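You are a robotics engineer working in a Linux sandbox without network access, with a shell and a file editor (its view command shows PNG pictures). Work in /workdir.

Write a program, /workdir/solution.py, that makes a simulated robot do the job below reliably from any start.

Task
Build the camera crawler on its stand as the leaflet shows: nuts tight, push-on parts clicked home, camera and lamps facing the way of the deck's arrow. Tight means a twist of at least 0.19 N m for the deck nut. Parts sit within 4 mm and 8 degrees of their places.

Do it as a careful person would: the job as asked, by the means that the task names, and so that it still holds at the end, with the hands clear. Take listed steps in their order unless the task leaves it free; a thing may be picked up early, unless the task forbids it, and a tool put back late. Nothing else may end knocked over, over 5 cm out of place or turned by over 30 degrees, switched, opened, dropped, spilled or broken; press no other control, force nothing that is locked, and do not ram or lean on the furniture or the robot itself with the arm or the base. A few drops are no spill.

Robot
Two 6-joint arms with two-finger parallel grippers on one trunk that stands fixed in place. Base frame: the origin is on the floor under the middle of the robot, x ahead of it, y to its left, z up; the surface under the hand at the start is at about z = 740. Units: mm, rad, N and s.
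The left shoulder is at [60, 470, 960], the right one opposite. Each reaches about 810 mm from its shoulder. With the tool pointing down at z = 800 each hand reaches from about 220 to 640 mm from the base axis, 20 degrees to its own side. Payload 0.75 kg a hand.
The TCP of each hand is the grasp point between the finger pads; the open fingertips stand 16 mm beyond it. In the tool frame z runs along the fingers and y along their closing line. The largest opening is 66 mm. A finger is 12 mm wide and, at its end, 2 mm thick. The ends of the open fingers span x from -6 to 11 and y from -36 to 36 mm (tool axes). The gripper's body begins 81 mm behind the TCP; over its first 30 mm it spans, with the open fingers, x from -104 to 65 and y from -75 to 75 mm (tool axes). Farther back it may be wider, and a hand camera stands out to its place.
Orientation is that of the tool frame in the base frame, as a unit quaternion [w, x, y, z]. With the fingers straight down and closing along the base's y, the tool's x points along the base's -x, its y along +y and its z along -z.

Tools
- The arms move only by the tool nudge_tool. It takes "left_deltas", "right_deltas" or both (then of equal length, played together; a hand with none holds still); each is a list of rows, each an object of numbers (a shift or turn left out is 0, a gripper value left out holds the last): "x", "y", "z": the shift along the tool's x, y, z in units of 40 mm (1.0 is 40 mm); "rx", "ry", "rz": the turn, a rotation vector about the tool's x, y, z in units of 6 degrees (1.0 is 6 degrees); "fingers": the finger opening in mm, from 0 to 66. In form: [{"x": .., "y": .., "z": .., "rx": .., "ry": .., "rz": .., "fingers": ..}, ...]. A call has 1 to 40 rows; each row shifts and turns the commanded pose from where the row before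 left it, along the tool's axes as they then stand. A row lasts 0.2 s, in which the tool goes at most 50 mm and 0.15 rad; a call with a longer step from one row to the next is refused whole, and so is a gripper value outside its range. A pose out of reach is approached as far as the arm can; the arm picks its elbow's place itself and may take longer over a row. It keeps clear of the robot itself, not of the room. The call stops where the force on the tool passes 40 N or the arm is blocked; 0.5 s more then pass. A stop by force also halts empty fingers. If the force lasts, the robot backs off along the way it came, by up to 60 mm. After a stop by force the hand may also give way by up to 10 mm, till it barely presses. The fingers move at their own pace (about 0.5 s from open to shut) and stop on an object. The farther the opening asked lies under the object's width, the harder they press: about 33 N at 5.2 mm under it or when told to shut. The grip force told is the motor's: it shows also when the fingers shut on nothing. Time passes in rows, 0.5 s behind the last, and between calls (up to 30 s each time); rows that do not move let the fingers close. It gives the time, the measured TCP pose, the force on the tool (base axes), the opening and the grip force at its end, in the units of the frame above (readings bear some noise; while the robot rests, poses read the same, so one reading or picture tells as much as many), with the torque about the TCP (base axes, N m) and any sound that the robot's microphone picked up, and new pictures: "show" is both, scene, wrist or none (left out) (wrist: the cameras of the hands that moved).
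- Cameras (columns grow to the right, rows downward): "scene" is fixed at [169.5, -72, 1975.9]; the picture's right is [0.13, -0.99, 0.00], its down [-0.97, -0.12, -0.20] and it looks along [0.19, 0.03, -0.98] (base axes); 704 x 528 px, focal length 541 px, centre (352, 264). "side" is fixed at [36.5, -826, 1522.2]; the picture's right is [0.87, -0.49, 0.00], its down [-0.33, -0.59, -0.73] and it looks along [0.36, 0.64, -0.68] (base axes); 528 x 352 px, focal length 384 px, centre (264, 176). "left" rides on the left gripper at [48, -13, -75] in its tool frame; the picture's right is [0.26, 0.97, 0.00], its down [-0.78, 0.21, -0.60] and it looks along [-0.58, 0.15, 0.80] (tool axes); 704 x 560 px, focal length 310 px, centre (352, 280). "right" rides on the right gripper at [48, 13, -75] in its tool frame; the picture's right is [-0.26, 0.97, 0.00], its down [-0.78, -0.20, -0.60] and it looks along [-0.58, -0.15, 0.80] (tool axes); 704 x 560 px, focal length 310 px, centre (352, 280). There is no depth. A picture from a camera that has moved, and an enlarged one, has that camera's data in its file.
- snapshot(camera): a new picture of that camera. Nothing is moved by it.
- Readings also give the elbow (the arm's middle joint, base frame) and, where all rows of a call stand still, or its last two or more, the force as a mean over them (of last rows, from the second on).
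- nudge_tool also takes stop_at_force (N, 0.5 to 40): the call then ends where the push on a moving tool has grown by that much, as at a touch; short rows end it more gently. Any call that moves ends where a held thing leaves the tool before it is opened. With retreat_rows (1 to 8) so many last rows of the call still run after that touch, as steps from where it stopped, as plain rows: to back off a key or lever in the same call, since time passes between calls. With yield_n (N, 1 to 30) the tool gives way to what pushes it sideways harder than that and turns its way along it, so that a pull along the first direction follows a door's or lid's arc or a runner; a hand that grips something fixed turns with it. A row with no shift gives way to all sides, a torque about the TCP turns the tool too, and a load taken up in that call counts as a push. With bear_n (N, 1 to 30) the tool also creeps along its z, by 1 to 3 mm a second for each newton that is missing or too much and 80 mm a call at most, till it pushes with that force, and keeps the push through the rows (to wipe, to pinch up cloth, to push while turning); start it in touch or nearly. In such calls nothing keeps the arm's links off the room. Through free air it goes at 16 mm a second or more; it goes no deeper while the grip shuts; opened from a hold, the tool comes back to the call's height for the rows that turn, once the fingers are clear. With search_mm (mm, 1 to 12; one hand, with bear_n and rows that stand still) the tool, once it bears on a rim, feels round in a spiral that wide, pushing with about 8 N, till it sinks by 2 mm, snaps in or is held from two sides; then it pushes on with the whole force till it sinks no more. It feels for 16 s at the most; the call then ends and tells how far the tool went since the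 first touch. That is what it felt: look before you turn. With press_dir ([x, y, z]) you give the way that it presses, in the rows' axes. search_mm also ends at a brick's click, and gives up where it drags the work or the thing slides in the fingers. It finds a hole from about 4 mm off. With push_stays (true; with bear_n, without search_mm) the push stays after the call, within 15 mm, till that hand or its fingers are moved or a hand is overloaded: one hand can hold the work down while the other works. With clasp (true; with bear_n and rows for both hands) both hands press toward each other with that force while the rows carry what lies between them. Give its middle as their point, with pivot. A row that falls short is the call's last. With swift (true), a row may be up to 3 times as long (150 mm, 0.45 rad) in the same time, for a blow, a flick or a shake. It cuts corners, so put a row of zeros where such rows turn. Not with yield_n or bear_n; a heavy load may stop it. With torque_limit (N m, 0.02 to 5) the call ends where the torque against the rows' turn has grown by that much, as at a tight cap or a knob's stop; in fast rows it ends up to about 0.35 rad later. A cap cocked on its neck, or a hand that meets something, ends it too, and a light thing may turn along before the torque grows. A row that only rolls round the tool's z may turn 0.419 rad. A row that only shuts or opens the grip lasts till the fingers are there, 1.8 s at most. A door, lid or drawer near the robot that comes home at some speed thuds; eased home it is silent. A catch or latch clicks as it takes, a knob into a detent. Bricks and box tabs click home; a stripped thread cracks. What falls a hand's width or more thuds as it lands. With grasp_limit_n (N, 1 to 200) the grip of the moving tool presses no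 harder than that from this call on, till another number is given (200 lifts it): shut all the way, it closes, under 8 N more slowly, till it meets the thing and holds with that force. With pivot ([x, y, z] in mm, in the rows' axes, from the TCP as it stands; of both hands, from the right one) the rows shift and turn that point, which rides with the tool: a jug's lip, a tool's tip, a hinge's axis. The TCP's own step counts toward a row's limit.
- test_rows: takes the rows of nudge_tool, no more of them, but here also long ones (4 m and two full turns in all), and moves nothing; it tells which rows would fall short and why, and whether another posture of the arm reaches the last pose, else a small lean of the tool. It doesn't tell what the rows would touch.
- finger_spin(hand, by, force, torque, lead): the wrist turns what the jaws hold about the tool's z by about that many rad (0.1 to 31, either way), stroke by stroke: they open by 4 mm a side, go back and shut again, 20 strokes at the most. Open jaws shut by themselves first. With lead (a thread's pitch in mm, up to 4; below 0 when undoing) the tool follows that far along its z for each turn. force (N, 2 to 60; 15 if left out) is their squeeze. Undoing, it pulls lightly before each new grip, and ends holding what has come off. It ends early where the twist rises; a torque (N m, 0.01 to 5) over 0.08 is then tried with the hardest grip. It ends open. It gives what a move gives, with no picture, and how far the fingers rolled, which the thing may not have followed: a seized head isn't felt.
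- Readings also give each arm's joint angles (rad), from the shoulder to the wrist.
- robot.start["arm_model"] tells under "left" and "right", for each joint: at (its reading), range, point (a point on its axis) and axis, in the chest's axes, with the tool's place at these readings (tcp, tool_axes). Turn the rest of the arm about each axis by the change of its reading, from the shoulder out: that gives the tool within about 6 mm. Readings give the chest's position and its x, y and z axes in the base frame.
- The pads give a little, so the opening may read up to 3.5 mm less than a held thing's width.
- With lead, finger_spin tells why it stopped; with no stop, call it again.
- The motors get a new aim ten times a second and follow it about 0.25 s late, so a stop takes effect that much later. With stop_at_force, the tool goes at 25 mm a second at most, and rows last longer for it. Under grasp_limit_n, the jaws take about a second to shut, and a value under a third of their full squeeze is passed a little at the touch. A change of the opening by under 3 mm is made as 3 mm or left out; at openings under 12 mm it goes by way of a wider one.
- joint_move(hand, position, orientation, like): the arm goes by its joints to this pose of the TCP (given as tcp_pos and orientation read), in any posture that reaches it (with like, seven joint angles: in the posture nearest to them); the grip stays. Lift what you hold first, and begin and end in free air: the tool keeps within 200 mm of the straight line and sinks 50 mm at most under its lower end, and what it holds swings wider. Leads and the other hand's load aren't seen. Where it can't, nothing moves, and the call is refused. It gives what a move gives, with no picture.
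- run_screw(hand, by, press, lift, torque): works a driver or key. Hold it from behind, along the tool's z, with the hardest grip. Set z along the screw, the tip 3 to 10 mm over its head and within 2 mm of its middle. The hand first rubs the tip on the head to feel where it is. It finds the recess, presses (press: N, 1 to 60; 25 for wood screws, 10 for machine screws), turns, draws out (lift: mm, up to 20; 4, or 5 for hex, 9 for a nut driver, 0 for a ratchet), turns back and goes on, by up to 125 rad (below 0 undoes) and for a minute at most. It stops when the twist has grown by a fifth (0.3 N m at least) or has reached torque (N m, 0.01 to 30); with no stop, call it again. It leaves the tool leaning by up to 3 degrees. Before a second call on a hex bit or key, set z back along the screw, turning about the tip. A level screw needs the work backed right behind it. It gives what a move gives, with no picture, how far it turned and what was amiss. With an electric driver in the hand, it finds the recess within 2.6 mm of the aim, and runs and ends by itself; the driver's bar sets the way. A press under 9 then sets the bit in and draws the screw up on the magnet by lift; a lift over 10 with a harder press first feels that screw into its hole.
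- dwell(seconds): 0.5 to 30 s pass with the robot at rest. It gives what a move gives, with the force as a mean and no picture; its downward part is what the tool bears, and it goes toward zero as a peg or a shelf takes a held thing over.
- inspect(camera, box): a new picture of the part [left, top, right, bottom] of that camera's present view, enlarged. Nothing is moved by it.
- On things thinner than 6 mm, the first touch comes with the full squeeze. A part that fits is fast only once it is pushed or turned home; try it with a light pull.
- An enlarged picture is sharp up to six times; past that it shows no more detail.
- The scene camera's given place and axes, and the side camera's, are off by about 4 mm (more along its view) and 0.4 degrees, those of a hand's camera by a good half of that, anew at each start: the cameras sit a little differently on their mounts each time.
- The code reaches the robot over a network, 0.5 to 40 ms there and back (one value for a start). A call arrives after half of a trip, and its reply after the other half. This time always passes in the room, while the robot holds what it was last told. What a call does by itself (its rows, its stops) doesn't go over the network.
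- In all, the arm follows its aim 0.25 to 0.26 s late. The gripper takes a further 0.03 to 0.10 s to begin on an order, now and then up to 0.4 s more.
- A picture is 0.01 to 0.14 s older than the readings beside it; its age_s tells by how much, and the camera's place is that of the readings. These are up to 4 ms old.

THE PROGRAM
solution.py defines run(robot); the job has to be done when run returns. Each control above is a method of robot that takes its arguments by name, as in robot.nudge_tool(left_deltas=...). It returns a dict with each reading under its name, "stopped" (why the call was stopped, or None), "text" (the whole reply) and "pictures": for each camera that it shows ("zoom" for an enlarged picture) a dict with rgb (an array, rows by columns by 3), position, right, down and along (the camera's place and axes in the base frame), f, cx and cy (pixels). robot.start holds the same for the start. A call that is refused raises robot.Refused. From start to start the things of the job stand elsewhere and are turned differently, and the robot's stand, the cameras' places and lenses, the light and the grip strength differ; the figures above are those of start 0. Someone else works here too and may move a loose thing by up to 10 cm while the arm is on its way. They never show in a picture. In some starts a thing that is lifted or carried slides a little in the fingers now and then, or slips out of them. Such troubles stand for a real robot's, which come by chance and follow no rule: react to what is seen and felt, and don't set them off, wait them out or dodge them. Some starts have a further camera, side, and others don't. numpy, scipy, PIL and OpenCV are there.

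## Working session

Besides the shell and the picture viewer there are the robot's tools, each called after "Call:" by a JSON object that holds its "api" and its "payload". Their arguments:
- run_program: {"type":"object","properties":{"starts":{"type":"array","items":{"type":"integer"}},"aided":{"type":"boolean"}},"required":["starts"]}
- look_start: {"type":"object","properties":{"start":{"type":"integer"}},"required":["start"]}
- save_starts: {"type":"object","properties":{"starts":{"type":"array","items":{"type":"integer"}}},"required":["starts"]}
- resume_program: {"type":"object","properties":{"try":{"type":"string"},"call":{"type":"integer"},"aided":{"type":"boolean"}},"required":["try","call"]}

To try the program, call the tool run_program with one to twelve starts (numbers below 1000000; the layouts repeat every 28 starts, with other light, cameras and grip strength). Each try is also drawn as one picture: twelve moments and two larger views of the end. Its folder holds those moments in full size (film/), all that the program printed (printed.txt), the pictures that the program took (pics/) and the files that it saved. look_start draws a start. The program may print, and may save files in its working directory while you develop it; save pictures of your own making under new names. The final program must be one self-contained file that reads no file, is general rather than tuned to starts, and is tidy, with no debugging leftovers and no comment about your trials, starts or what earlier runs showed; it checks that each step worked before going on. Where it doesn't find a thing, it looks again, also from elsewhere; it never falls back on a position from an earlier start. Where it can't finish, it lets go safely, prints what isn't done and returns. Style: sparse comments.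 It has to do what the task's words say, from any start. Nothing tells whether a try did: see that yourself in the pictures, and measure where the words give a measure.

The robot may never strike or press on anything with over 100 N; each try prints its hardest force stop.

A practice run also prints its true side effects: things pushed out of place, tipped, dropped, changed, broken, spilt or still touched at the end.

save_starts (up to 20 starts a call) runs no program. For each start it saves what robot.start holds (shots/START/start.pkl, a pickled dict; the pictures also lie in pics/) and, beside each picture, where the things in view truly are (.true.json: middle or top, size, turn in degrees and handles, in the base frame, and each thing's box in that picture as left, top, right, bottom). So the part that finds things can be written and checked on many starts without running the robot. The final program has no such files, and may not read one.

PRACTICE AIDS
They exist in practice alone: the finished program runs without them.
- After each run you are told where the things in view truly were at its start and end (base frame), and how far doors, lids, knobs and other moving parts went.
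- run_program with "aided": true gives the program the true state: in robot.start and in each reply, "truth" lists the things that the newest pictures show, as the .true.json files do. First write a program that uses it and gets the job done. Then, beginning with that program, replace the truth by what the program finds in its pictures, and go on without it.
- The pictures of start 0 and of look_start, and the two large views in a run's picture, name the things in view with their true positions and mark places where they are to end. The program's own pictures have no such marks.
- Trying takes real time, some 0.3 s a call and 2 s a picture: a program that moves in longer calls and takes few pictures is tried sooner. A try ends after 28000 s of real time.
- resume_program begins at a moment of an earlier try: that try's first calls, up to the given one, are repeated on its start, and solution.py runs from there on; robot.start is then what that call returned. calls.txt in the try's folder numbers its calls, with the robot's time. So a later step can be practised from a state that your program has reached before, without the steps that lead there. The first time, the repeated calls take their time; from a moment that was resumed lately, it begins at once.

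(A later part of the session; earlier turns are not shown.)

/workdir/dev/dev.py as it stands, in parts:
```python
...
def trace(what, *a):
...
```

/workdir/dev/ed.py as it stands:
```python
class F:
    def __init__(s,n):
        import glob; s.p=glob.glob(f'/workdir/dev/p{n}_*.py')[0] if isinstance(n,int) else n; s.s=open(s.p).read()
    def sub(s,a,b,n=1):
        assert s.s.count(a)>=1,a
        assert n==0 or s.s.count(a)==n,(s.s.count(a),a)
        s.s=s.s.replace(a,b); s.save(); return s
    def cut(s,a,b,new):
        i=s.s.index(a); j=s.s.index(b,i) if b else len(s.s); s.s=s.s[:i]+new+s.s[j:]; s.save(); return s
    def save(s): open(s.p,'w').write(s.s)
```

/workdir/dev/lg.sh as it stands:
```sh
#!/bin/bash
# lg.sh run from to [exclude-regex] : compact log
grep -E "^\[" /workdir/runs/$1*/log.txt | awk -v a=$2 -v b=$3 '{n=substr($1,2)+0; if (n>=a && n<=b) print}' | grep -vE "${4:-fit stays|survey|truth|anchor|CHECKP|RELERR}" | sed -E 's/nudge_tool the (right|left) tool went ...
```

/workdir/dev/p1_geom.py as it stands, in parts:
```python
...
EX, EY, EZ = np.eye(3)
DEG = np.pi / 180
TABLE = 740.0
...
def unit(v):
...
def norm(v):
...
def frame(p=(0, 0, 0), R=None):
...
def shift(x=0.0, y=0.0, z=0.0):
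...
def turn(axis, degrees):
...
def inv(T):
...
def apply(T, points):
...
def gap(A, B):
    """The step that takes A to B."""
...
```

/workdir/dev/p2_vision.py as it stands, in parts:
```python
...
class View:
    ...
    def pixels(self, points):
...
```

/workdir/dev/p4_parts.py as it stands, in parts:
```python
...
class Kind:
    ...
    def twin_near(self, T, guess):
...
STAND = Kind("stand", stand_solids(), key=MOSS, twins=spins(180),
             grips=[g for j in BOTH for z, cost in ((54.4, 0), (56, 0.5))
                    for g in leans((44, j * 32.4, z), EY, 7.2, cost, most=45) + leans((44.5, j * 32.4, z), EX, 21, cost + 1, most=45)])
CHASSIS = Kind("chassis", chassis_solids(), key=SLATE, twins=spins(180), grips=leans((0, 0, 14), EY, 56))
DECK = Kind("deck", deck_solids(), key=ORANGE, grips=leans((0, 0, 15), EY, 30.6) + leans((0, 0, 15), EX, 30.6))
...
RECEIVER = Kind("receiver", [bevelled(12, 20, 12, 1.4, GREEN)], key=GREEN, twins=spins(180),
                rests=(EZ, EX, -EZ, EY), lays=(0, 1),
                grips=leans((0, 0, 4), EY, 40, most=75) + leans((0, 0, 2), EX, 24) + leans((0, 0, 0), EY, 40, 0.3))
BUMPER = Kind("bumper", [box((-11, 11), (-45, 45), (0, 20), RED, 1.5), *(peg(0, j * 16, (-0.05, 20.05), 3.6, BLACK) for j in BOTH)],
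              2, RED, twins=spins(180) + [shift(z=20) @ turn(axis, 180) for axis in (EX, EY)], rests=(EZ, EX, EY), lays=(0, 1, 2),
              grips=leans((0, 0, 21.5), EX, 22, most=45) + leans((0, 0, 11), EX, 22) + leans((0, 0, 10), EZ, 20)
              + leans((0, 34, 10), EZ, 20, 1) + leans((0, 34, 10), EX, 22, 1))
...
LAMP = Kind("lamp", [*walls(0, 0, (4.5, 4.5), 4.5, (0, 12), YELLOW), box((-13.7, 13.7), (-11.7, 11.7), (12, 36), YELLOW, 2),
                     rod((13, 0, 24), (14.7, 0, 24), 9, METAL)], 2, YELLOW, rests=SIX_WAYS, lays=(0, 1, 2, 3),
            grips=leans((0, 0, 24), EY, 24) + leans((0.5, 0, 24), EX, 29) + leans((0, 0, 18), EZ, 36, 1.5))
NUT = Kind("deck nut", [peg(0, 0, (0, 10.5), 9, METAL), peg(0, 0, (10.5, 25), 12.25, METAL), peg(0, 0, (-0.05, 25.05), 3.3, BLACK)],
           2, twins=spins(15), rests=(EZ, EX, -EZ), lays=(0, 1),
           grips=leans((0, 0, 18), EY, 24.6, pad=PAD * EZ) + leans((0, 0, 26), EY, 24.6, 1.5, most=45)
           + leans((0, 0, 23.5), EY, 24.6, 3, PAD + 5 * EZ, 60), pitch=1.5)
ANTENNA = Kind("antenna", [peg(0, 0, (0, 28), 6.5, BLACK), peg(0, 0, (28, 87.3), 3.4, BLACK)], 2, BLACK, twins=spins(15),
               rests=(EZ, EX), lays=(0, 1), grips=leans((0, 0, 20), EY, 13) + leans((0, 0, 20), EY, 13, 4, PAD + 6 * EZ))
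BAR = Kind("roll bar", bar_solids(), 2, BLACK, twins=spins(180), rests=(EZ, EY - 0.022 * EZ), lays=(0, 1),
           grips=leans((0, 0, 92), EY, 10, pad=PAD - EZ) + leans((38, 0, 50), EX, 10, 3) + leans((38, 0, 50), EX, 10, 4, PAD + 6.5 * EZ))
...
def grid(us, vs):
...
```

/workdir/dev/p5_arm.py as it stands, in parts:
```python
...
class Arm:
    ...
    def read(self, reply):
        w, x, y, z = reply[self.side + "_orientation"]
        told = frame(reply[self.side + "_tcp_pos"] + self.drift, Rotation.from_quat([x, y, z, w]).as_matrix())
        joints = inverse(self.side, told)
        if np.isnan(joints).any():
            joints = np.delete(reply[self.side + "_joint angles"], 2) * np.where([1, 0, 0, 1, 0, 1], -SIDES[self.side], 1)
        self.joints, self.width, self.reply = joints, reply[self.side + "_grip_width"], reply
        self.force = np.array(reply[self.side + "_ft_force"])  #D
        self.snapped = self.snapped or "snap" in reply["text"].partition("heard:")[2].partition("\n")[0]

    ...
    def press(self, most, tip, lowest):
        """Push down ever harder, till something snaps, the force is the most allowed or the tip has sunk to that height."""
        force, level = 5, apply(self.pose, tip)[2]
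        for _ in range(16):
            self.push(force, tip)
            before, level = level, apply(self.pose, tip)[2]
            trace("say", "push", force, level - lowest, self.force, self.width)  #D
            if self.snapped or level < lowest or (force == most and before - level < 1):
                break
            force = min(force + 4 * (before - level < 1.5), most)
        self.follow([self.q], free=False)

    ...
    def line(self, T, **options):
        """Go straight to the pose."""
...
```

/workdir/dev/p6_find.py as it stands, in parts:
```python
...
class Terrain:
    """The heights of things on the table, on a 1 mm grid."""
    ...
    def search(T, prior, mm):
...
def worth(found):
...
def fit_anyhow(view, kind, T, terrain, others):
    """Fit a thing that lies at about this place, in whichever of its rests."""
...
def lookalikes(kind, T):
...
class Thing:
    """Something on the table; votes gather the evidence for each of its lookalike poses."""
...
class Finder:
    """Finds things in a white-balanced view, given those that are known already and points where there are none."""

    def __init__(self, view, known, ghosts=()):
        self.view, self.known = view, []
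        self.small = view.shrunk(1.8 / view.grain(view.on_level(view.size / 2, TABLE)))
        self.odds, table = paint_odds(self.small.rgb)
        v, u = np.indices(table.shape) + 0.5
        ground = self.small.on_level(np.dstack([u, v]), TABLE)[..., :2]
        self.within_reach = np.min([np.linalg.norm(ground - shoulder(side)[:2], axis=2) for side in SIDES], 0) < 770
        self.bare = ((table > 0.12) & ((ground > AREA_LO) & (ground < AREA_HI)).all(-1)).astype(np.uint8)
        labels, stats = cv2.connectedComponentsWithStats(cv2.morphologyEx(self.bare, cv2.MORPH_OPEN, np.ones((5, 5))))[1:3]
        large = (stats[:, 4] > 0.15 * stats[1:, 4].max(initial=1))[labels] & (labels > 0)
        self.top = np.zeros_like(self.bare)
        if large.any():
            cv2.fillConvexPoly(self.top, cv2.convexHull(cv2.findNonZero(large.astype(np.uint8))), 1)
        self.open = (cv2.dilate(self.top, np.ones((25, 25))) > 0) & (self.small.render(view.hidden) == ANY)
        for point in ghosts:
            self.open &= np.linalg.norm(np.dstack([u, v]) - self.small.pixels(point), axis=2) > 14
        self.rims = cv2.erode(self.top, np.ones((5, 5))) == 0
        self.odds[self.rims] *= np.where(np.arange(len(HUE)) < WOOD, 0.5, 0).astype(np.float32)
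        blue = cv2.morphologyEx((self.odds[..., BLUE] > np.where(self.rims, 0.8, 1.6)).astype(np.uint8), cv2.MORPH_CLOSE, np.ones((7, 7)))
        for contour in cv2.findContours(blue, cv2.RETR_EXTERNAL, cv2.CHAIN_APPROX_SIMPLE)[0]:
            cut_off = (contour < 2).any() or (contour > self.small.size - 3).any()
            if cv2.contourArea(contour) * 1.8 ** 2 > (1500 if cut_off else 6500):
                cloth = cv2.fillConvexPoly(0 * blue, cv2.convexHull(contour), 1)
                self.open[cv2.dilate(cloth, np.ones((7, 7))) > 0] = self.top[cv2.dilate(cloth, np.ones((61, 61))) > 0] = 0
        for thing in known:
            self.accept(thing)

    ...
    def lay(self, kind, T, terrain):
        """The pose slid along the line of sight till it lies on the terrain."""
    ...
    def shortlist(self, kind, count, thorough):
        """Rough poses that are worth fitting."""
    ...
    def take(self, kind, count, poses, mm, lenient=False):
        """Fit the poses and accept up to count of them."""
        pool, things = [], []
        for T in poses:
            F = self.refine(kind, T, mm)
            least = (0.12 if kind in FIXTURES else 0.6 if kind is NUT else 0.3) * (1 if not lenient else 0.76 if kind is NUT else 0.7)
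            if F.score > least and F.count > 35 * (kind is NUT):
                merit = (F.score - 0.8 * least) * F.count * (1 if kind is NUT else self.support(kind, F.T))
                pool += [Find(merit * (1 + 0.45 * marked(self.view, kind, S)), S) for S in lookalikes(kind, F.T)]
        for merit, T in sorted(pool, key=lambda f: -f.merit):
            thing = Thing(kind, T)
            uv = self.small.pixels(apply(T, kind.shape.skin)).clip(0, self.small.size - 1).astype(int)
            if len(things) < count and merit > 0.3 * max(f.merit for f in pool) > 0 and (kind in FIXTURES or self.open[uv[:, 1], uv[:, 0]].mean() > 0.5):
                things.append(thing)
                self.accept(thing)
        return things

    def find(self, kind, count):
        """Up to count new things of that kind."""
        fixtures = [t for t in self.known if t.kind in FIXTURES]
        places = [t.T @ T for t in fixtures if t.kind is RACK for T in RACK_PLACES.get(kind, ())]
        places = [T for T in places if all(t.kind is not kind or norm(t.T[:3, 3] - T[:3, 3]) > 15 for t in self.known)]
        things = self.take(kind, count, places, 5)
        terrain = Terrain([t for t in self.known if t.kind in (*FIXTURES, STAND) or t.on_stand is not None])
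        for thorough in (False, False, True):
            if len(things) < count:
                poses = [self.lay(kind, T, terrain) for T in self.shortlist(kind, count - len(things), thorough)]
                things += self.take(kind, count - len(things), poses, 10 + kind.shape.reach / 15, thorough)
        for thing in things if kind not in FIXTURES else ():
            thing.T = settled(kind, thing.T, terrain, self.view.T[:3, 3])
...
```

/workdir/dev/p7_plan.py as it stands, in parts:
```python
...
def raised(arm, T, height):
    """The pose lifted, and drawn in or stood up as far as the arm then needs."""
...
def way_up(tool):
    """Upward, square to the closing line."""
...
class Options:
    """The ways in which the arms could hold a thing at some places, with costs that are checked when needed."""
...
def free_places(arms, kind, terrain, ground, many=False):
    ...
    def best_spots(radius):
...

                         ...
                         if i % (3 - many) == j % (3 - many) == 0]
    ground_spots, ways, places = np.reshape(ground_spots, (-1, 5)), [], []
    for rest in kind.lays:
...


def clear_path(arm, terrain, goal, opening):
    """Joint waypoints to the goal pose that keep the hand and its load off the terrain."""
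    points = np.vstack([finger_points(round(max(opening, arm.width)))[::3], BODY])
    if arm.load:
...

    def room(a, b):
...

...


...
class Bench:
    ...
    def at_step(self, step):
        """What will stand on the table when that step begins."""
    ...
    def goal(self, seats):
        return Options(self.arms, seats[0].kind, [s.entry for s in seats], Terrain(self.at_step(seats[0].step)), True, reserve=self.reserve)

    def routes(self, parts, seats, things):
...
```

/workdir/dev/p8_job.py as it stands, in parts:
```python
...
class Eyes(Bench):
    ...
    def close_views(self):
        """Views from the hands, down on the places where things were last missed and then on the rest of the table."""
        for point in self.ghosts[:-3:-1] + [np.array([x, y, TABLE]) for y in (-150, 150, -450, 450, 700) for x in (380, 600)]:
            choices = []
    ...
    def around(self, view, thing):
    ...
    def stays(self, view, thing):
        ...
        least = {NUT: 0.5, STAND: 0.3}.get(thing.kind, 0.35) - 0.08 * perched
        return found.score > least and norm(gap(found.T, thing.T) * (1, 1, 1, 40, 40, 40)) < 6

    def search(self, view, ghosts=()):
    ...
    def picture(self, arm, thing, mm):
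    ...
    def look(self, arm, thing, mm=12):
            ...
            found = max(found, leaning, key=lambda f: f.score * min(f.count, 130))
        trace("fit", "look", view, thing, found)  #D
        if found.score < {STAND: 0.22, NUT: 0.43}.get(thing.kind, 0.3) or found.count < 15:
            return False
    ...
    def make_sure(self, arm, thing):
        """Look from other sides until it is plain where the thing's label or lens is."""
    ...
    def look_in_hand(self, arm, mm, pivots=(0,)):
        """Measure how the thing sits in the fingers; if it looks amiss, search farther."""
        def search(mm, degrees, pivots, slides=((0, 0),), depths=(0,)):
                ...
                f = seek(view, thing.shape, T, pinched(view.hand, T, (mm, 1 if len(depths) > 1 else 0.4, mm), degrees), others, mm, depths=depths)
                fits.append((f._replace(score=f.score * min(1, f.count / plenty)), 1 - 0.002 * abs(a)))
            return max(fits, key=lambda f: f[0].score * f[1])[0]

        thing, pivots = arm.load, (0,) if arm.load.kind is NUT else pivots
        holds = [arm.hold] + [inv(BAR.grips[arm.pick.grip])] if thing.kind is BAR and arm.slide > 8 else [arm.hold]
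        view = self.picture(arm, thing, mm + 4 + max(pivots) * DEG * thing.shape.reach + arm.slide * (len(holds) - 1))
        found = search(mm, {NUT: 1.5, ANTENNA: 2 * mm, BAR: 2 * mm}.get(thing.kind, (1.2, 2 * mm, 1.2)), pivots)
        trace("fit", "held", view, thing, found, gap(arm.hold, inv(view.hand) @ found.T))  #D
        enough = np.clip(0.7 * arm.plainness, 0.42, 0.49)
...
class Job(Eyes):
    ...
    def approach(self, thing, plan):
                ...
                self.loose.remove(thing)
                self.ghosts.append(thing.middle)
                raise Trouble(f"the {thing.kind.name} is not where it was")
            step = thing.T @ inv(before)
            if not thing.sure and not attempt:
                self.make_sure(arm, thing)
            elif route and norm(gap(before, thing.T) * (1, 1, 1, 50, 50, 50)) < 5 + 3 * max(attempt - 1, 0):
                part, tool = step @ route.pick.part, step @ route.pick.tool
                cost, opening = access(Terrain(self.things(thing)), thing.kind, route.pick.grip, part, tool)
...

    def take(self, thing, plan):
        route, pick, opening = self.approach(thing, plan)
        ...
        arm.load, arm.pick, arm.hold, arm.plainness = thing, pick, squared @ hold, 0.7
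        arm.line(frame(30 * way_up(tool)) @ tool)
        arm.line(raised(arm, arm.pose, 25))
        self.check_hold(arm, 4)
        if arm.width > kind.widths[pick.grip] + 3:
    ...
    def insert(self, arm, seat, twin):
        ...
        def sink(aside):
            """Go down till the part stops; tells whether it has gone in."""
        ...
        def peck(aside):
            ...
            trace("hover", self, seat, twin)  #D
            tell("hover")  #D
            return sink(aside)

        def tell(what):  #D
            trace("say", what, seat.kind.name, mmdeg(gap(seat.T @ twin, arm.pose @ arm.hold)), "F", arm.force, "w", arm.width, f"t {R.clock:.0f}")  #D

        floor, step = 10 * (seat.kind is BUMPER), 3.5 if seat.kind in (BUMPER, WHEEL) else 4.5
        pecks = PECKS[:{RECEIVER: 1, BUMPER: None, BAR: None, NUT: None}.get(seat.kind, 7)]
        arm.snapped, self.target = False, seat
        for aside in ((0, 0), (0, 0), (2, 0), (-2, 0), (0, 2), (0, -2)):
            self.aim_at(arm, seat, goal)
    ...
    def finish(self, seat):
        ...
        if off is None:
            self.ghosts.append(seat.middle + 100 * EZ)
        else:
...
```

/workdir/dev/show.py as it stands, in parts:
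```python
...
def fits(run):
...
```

View /workdir/pics/m.png

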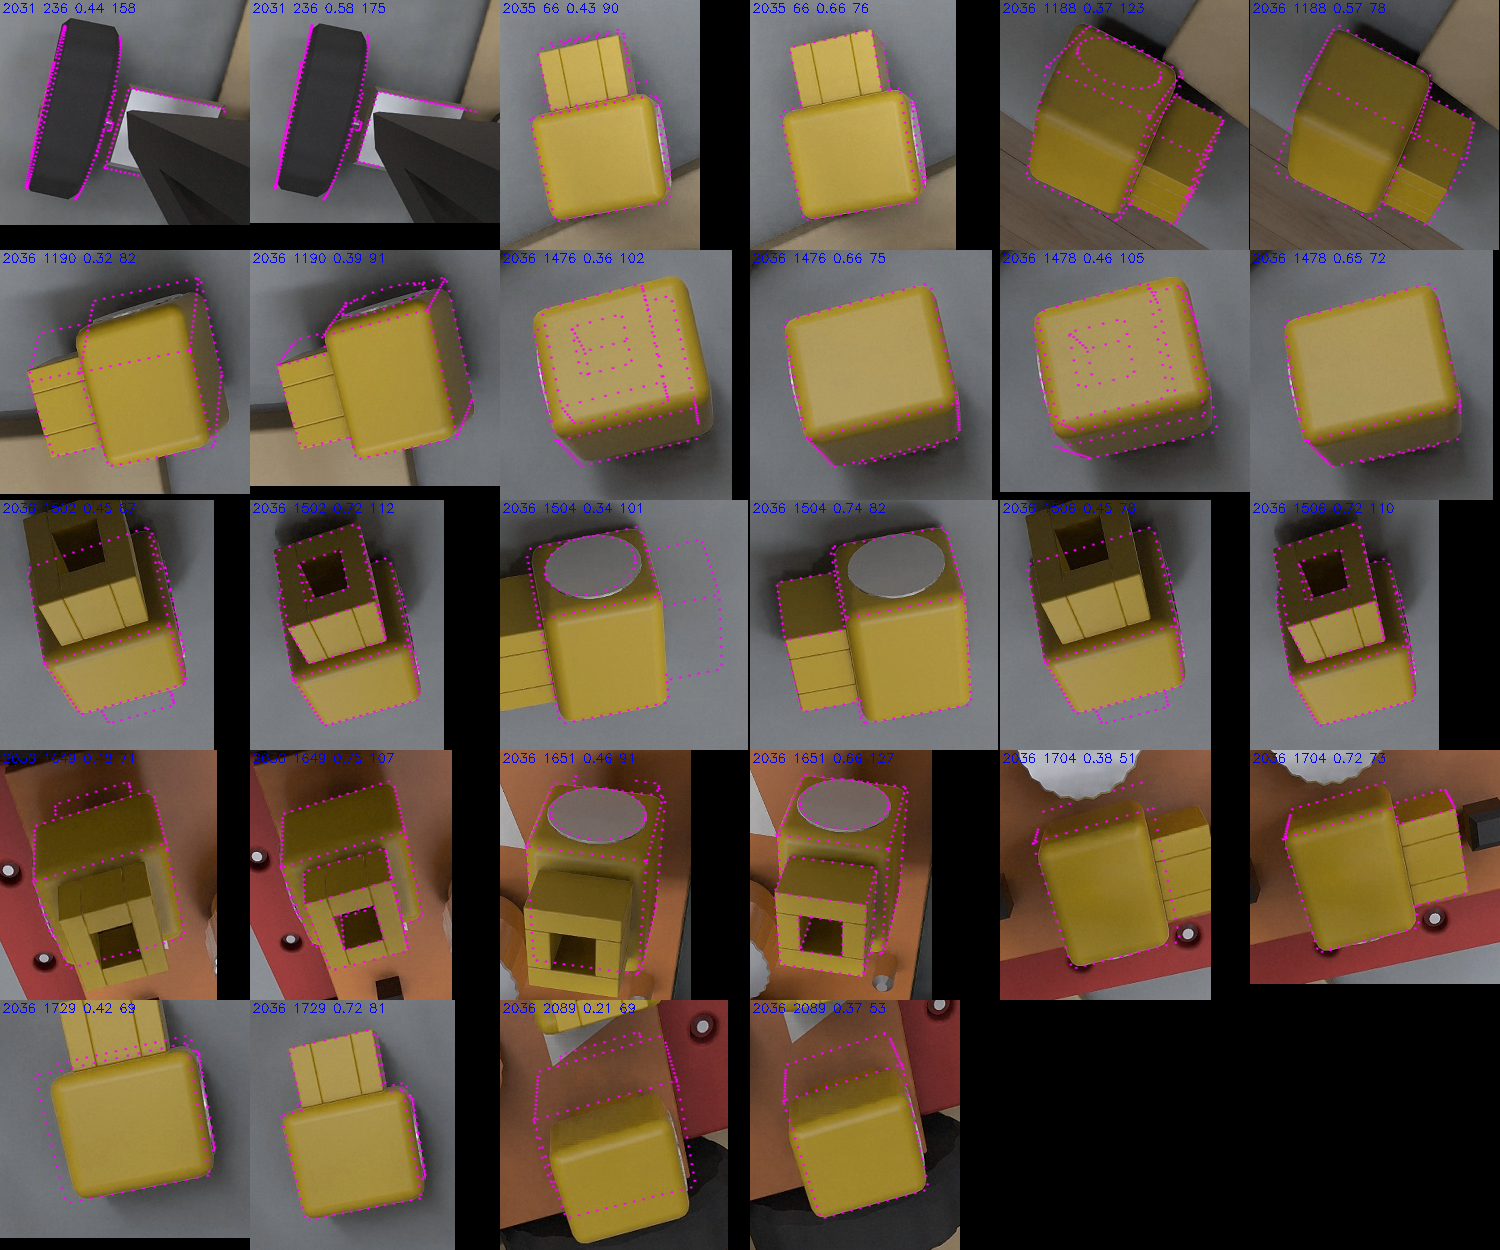

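```bash
cd /workdir/dev; sed -n '296,305p' p7_plan.py; python3 - <<'E'
from ed import *
F(7).cut('''    ground_spots, ways, places = np.reshape''','''

def clear_path''','''    ground_spots, places = np.reshape(ground_spots, (-1, 5)), []
    for rest in kind.lays:
        spots = best_spots(max(np.linalg.norm(apply(rest, kind.shape.skin)[:, :2], axis=1).max(), 12))
        places += [frame(spot) @ way for way in kind.ways(rest, range(0, 360, 30)) for spot in spots]
    return places
''').sub('''        return Options(self.arms, seats[0].kind, [s.entry for s in seats], Terrain(self.at_step(seats[0].step)), True, reserve=self.reserve)
''','''        """The ways to hold a part on one of the seats; where the hand's camera sees it end-on, its tilt is hard to measure."""
        kind, terrain = seats[0].kind, Terrain(self.at_step(seats[0].step))
        options = Options(self.arms, kind, [s.entry for s in seats], terrain, True, reserve=self.reserve)
        sights = unit((options.tool @ shift(48, 0, -75) - options.part @ frame(kind.shape.middle))[:, :3, 3])
        options.cost += 3 * np.maximum(1 - np.arccos(sights[:, 2].clip(-1, 1)) / 0.42, 0)
        return options
''')
F(5).sub('''        self.force = np.array(reply[self.side + "_ft_force"])  #D
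''','''        self.force = np.array(reply[self.side + "_ft_force"])
''').sub("if self.snapped or level < lowest or (force == most and before - level < 1):","if self.snapped or level < lowest or norm(self.force) > 36 or (force == most and before - level < 1):")
f=F(6)
f.sub('''    """Finds things in a white-balanced view, given those that are known already and points where there are none."""''','''    """Finds things in a white-balanced view, given those that are known already and ghosts: finds that proved false."""''')
f.sub("self.view, self.known = view, []","self.view, self.known, self.ghosts = view, [], ghosts")
f.sub('''        for point in ghosts:
            self.open &= np.linalg.norm(np.dstack([u, v]) - self.small.pixels(point), axis=2) > 14
''','''        for point in (ghost.middle for ghost in ghosts if ghost.kind is NUT):
            self.open &= np.linalg.norm(np.dstack([u, v]) - self.small.pixels(point), axis=2) > 14
''')
f.sub('''            if F.score > least and F.count > 35 * (kind is NUT):
''','''            refuted = any(t.kind is kind and norm(t.middle - apply(F.T, kind.shape.middle)) < 14 for t in self.ghosts)
            if F.score > least and F.count > 35 * (kind is NUT) and not refuted:
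''')
f.sub('''        for thorough in (False, False, True):
            if len(things) < count:
                poses = [self.lay(kind, T, terrain) for T in self.shortlist(kind, count - len(things), thorough)]
''','''        table = Terrain(fixtures)
        for thorough in (False, False, True):
            if len(things) < count:
                pairs = [(self.lay(kind, T, terrain), self.lay(kind, T, table)) for T in self.shortlist(kind, count - len(things), thorough)]
                poses = [top for top, _ in pairs] + [low for top, low in pairs if top[2, 3] > low[2, 3] + 25]
''')
f=F(8)
f.sub("for point in self.ghosts[:-3:-1] + [np.array([x, y, TABLE]) for y in (-150, 150, -450, 450, 700) for x in (380, 600)]:",
"""spots = [np.array([x, y, TABLE]) for y in (-150, 150, -450, 450, 700) for x in (380, 600)]
        for point in [ghost.middle for ghost in self.ghosts[:-3:-1]] + spots:""")
f.sub("self.ghosts.append(thing.middle)","self.ghosts.append(thing)")
f.sub("self.ghosts.append(seat.middle + 100 * EZ)","self.ghosts.append(Thing(seat.kind, shift(z=100) @ seat.T))")
f.sub('''        return found.score > least and norm(gap(found.T, thing.T) * (1, 1, 1, 40, 40, 40)) < 6
''','''        leeway = 10 if found.score > 0.55 and thing in self.parts else 6
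        return found.score > least and norm(gap(found.T, thing.T) * (1, 1, 1, 40, 40, 40)) < leeway
''')
f.sub('''        trace("fit", "look", view, thing, found)  #D
''','''        if found.score < 0.52 and thing.kind not in (STAND, CHASSIS, DECK):
            view = self.picture(arm, thing, 30)
            others = self.around(view, thing)
            other = fit_anyhow(view, thing.kind, thing.T, terrain, others)
            trace("fit", "anyhow", view, thing, other)  #D
            if other.score > 0.5 and worth(other) > 1.35 * worth(found) + 0.3:
                apart, T = min(((norm(gap(thing.kind.twin_near(T, thing.T), thing.T) * (1, 1, 1, 50, 50, 50)), T)
                                for T in lookalikes(thing.kind, other.T)), key=lambda pair: pair[0])
                found, thing.votes = other._replace(T=T), thing.votes * (apart < 25)
        trace("fit", "look", view, thing, found)  #D
''')
f.sub('''            step = thing.T @ inv(before)
            if not thing.sure and not attempt:
                self.make_sure(arm, thing)
            elif route and norm(gap(before, thing.T) * (1, 1, 1, 50, 50, 50)) < 5 + 3 * max(attempt - 1, 0):
''','''            step, apart = thing.T @ inv(before), norm(gap(before, thing.T) * (1, 1, 1, 50, 50, 50))
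            if not thing.sure and (not attempt or apart > 25 and attempt < 3):
                self.make_sure(arm, thing)
            elif route and apart < 5 + 3 * max(attempt - 1, 0):
''')
f.sub('''                fits.append((f._replace(score=f.score * min(1, f.count / plenty)), 1 - 0.002 * abs(a)))
''','''                fits.append((f._replace(score=f.score * min(1, f.count / plenty)), 1 - 0.002 * abs(a) - 0.07 * (hold is not arm.hold)))
''')
f.sub('''        holds = [arm.hold] + [inv(BAR.grips[arm.pick.grip])] if thing.kind is BAR and arm.slide > 8 else [arm.hold]
        view = self.picture(arm, thing, mm + 4 + max(pivots) * DEG * thing.shape.reach + arm.slide * (len(holds) - 1))
        found = search(mm, {NUT: 1.5, ANTENNA: 2 * mm, BAR: 2 * mm}.get(thing.kind, (1.2, 2 * mm, 1.2)), pivots)
''','''        holds, slide = [arm.hold], arm.slide * (thing.kind is BAR and arm.slide > 8)
        if thing.kind is BAR:
            holds += [inv(BAR.grips[arm.pick.grip])] * bool(slide)
            holds += [arm.hold @ shift(z=92) @ turn(EX, a) @ shift(z=-92) for a in (-2.5, 2.5) if len(pivots) > 1]
        view = self.picture(arm, thing, mm + 4 + max(pivots) * DEG * thing.shape.reach + slide)
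        loosely = 2 if thing.kind is LAMP and len(pivots) == 1 else 2 * mm
        found = search(mm, {NUT: 1.5, ANTENNA: loosely, BAR: loosely}.get(thing.kind, (1.2, loosely, 1.2)), pivots)
''')
f.sub('''            tell("hover")  #D
            return sink(aside)
''','''            tell("hover")  #D
            if sink(aside):
                return True
            if seat.kind is BAR:
                self.look_in_hand(arm, 2, (0, -2, 2))
            return False
''')
f.sub("{RECEIVER: 1, BUMPER: None, BAR: None, NUT: None}","{RECEIVER: 1, BUMPER: None, BAR: None, NUT: None, LAMP: None}")
f.sub("for aside in ((0, 0), (0, 0), (2, 0), (-2, 0), (0, 2), (0, -2)):","for aside in ((0, 0), (0, 0), (2, 0), (-2, 0), (0, 2), (0, -2))[:3 if seat.kind in (BAR, LAMP) else None]:")
f.sub('''        arm.line(frame(30 * way_up(tool)) @ tool)
        arm.line(raised(arm, arm.pose, 25))
''','''        if (aside := self.way_from_under(thing)).any():
            tool = frame(aside + 3 * EZ) @ tool
            arm.line(tool, free=False)
        arm.line(frame(30 * way_up(tool)) @ tool)
        arm.line(raised(arm, arm.pose, 25))
''')
f.sub('''    def take(self, thing, plan):''','''    def way_from_under(self, thing):
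        """The shortest level shift that brings a thing on the table out from under the crawler."""
        crawler, skin = Terrain([s for s in self.seats if s.filled]), apply(thing.T, thing.shape.skin)
        if skin[:, 2].min() > TABLE + 14 or crawler.room(skin) > -20:
            return np.zeros(3)
        ways = sorted((np.array([x, y, 0.0]) for x, y in grid(*[range(-80, 81, 5)] * 2)), key=norm)
        return next((way for way in ways if crawler.room(skin + way, 4) > -4), ways[0])

    def take(self, thing, plan):''')
E
sed -i 's/^        for a in JOB.arms: a.base = .*/&\n        JOB.ghosts = [g for g in JOB.ghosts if isinstance(g, Thing)]/' dev.py
bash lg.sh 057_start2033 270 330 "fit stays|truth|anchor|RELERR|survey" | head -40; grep CHECKP /workdir/runs/057_start2033/log.txt | head -12
```

```text
                         if i % (3 - many) == j % (3 - many) == 0]
    ground_spots, ways, places = np.reshape(ground_spots, (-1, 5)), [], []
    for rest in kind.lays:
        spots = best_spots(max(np.linalg.norm(apply(rest, kind.shape.skin)[:, :2], axis=1).max(), 12))
        for way in (S @ rest for S in spins(30)):
            if not ways or np.abs((way @ kind.twins)[:, None, :3, :3] - np.array(ways)[:, :3, :3]).max((2, 3)).min() > 0.02:
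                ways.append(way)
                places += [frame(spot) @ way for spot in spots]
    return places

[272] look chassis 0.76 634 [-0.2 -0. 0.5 0. 0.3 0.] at [384.6 579.1 747.4] 
[281] pinch 55.60 56 [0.3 0.5 -0.3 0.2 -0. 0.1]
[284] held chassis 0.81 478 [-0.5 -0.2 0.2 0.1 -0.3 -0.] at [384.5 579.7 801.1] 
[286] held chassis 0.80 478 [0.2 -0. -0.1 0.1 -0. 0.] at [412.6 133.3 866.] 
[287] base stand 0.44 234 [0.8 1. -0.3 -0.1 0.1 0.3] at [363. 24.4 739.7] 
[292] held chassis 0.76 477 [-0. 0. 0. -0.1 0. -0.] at [362.8 24.4 800.7] 
[293] base stand 0.28 43 [-0.1 0.6 -0.1 0.1 -0. -0.3] at [362.9 25. 739.9] 
[293] CHECKPOINT 0 clock 631.8 real 902 cpu 190
[293] hover chassis [0.1 -0.2 14.9 -0.3 0.5 0.1] w55.60
[294] down chassis [0.9 0.3 8. -0.7 -0.1 -0.2] w55.60
[295] down chassis [0.4 -0.3 5.9 -1.1 -0.2 -0.] w55.60
[296] down chassis [-0.1 0.6 2.2 -1.2 -0.3 0.] w55.60
[297] down chassis [-0. 0.7 1.1 -1.3 -0.3 0.] w55.60
[298] held chassis 0.78 476 [0. -0. -0. 0. 0.1 0.] at [362.7 25. 787.] 
[298] seen chassis [-0.1 0.7 1.1 -1.3 -0.2 0.] w55.60
[302] CHECKPOINT 1 clock 643.5 real 910 cpu 190
[304] base stand 0.47 210 [0.1 0. -0.2 -0.2 0. -0.3] at [363.1 24.4 739.8] 
[305] seated chassis 0.82 772 [0.1 -0.7 0.1 -0.2 -0. 0.3]
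[305] CHECKPOINT 1 clock 646.3 real 914 cpu 191
[307] TEXT nudge_tool heard: thud
[308] look wheel 0.15 191 [-3.7 -1.9 0. 0. 0.1 -0.6] at [488.7 -191. 786.] [0.5 -0.4 0. 0.]
[308] TROUBLE the wheel is not where it was 
[324] base stand 0.45 172 [0.6 -1.4 -0.1 -0.1 0.1 0.4] at [363.7 23. 739.9] 
[325] seated chassis 0.79 746 [1.4 -1.7 -0.2 0.1 0.1 0.1]
[327] look wheel 0.22 146 [-9.4 1.7 -3.8 2. -2.2 -11.7] at [460.3 -28.5 819.2] [0. -0.4 0. 0.]
[327] TROUBLE the wheel is not where it was 
[68] CHECKPOINT 0 clock 215.1 real 279 cpu 60
[68] CHECKPOINT 0 clock 215.1 real 424 cpu 93
[98] CHECKPOINT 0 clock 299.8 real 506 cpu 109
[122] CHECKPOINT 0 clock 341.9 real 537 cpu 113
[146] CHECKPOINT 0 clock 380.3 real 563 cpu 116
[146] CHECKPOINT 0 clock 380.3 real 563 cpu 116
[188] CHECKPOINT 0 clock 423.8 real 603 cpu 119
[188] CHECKPOINT 0 clock 423.8 real 675 cpu 145
[216] CHECKPOINT 0 clock 494.0 real 744 cpu 158
[216] CHECKPOINT 0 clock 494.0 real 744 cpu 158
[245] CHECKPOINT 0 clock 531.2 real 813 cpu 174
[269] CHECKPOINT 0 clock 594.1 real 874 cpu 187
```

```bash
cd /workdir/dev; bash lg.sh 057_start2030 940 1135 "fit stays|truth|anchor|RELERR|survey|CHECKP|hover|down|roll" | head -70
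```

```text
[944] pinch 38.90 40 [-0.9 -0.2 -2.2 0. 0.1 0.2]
[947] held receiver 0.74 94 [0.7 0.1 -3. -0. -0.6 0.1] at [536.6 362.9 810.8] [1.6 0. 0. -0.3]
[949] held receiver 0.69 94 [-0.1 0. 0. -0.1 0. 0.1] at [379.5 321.3 908.8] [2.6 0. 0. -0.3]
[950] base deck 0.51 394 [0.1 0.6 0.2 -0.1 -0. -0.] at [435.7 267.8 830.] 
[955] held receiver 0.55 94 [0.1 -0. -0.1 0.1 -0. -0.] at [375. 324.5 860.1] [3.6 0. 0. -0.3]
[956] base deck 0.52 375 [-0.2 0.2 -0. -0.1 -0. -0.] at [435.6 268. 829.8] 
[961] TEXT : [-2.9, 0.0, 0.3]
[961] felt receiver [-2.6 -0.1 2.7 -1.2 -2.9 0.7] w38.90
[962] held receiver 0.67 75 [0. -0. -0. 0.1 0.1 0.] at [373.1 325.1 848.5] [4.6 0. 0. -0.3]
[962] seen receiver [-2.6 -0.1 2.7 -1.2 -2.8 0.7] w38.90
[963] push 5 7.58 [12.9 -4.7 14.1] 38.90
[964] push 9 6.69 [13.2 -3.9 22.3] 38.90
[965] push 13 -0.36 [4.8 1.3 19.5] 38.90
[973] base deck 0.21 453 [7.6 -5.5 0.3 -0. 0. 2.7] at [443.2 262.5 830.1] 
[974] seated receiver 0.05 110 [-0.1 -0. 1.4 -2.2 -12.2 0.9]
[974] seated receiver 0.28 123 [-22.7 -3.9 -2.1 -3.7 -2.5 1.2]
[974] agreement 0.29 [-22.7 -3.9 -2.1 -3.7 -2.5 1.2]
[976] base deck 0.14 461 [4.5 2.1 0.3 0.1 -0. 5.5] at [440.1 270.1 830.1] 
[977] seated receiver 0.09 106 [-1.1 0.2 2.6 11. -5.8 2.6]
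[977] seated receiver 0.44 127 [-21.9 -5.3 -1.2 -0. -5.9 3.4]
[977] agreement 0.41 [-22.7 -3.9 -2.1 -3.7 -2.5 1.2]
[979] base deck 0.17 228 [-11.1 15.4 0.1 0. 0. 8.] at [424.4 283.4 829.9] 
[980] seated receiver 0.11 103 [0.3 0. -0.9 2.8 12.1 0.8]
[980] seated receiver 0.48 116 [-21.5 -5.4 -2.5 0.7 -6. 2.8]
[980] agreement 0.42 [-22.7 -3.9 -2.1 -3.7 -2.5 1.2]
[980] TROUBLE the crawler is not where it was 
[992] crawler deck 0.55 735 [-12.8 14.9 -0. -0.1 -0.1 5.3] at [422.8 282.9 829.8] 
[994] base deck 0.14 580 [4.3 0.9 0. 0. -0. 4.7] at [439.8 268.9 829.8] 
[995] seated deck 0.08 633 [-0.6 0.6 0.1 -1.9 1.4 0.5]
[995] seated deck 0.15 603 [-6.5 2.3 3.2 0.7 -1.9 4.5]
[995] agreement 0.13 [-6.5 2.3 3.2 0.7 -1.9 4.5]
[997] base deck 0.16 525 [-5.3 10. -0.1 -0. -0. 6.6] at [430.3 278. 829.7] 
[998] seated deck 0.19 537 [-0. 0.1 9.3 -0.7 -11. 1.2]
[998] seated deck 0.39 544 [-21.2 0.5 4.5 0.1 -6.2 3.7]
[998] agreement 0.35 [-21.2 0.5 4.5 0.1 -6.2 3.7]
[1000] base deck 0.14 593 [-10.5 10.2 0.3 -0. -0. 3.] at [425. 278.2 830.1] 
[1001] seated deck 0.14 631 [-0.3 1.8 7. 0.9 -2.7 1.8]
[1001] seated deck 0.43 628 [-20.8 0.2 3.9 0.4 -6.1 3.6]
[1001] agreement 0.36 [-21.2 0.5 4.5 0.1 -6.2 3.7]
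[1003] base stand 0.24 177 [-1. -1.4 -0.2 -0.1 0.1 0.8] at [434.7 266.5 739.8] 
[1005] tilted deck 0.47 348 [0.6 0.2 -0.5 0.1 0. 0.] at [421.1 283.1 833.7] 
[1005] ridden [-20.9 1. 4. 0.2 -6.2 3.7]
[1013] pinch 30.00 30.60 [-0.3 -0.8 -1. -0. -0.1 -0.4]
[1021] base deck 0.23 585 [0.1 -1. 0.1 -0. 0. 1.2] at [435.7 267.1 829.9] 
[1022] seated deck 0.23 579 [-0.9 -0.6 2.7 -0.7 -1.3 1.]
[1022] seated deck 0.53 574 [-9.1 1.1 5.4 0.3 -6.1 3.6]
[1022] agreement 0.45 [-9.1 1.1 5.4 0.3 -6.1 3.6]
[1024] base deck 0.19 529 [-5.2 10.4 -0.2 -0. -0. 6.3] at [430.4 278.4 829.6] 
[1025] seated deck 0.21 503 [-0.6 1.1 8.2 -0.6 -10.7 1.5]
[1025] seated deck 0.44 541 [-9.7 1.7 5.4 0.2 -6.2 3.6]
[1025] agreement 0.41 [-9.1 1.1 5.4 0.3 -6.1 3.6]
[1027] base deck 0.17 580 [-8.3 8.4 0.1 -0. 0. 3.2] at [427.3 276.4 829.9] 
[1028] seated deck 0.16 623 [-0.6 1.3 6.6 0.9 -0.4 0.5]
[1028] seated deck 0.44 621 [-9.4 1. 5.5 0.3 -6.1 3.5]
[1028] agreement 0.40 [-9.4 1. 5.5 0.3 -6.1 3.5]
[1030] base stand 0.23 169 [-0.6 -2.1 -0.4 -0. 0.1 0.9] at [435. 265.8 739.6] 
[1032] tilted deck 0.50 363 [0.3 0.4 -0.4 -0.2 -0. 0.1] at [429.8 275.6 834.9] 
[1032] ridden [-9.5 1.5 5.1 0.2 -6.2 3.6]
[1040] pinch 30.00 30.60 [-0.5 -0.2 0.6 0.2 0.4 -0.]
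[1048] base deck 0.25 557 [3.4 -5.1 0.2 -0. 0. 1.3] at [438.9 262.9 830.] 
[1049] seated deck 0.33 595 [-0. -0.3 3.7 -0.5 -2.8 2.2]
[1049] seated deck 0.56 562 [-5. 0.8 5.6 1. -5.7 3.5]
[1049] agreement 0.48 [-5. 0.8 5.6 1. -5.7 3.5]
[1051] base deck 0.22 504 [-3.1 7.7 -0.3 -0. -0. 6.] at [432.5 275.7 829.5] 
[1052] seated deck 0.24 506 [-2.8 0.4 7.5 -0.3 -11.3 1.]
[1052] seated deck 0.46 498 [-5.4 1.4 5.7 0.8 -5.8 3.5]
[1052] agreement 0.43 [-5. 0.8 5.6 1. -5.7 3.5]
[1054] base stand 0.27 185 [-0.7 -0. -0.3 0.1 -0.1 1.1] at [434.9 267.9 739.7] 
[1056] tilted deck 0.53 359 [0.2 0.4 0. -0.2 0.1 0.] at [432.8 272.5 835.4] 
[1056] ridden [-4.6 2.1 5.9 0.5 -5.9 2.5]
```

```bash
cd /workdir/dev && cat mk.sh && wc -l p*.py && ./mk.sh && python3 -m py_compile /workdir/solution.py && echo ok
```

```text
#!/bin/bash
# mk.sh [try call] [experiment.py] : dev build of solution.py
cd /workdir/dev; (echo 'import os; os.environ["OMP_NUM_THREADS"] = os.environ["OPENBLAS_NUM_THREADS"] = "1"'; cat p[1-9]_*.py dev.py; echo 'cv2.setNumThreads(1)') > ../solution.py
if [ -n "$2" ]; then echo "RESUME = ('$1', $2)" >> ../solution.py; shift 2; fi
if [ -n "$1" ]; then cat $1 >> ../solution.py; fi
python3 -m py_compile ../solution.py
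   222 p1_geom.py
   292 p2_vision.py
    54 p3_kin.py
   192 p4_parts.py
   294 p5_arm.py
   407 p6_find.py
   588 p7_plan.py
   994 p8_job.py
   142 pm.py
  3185 total
ok
```

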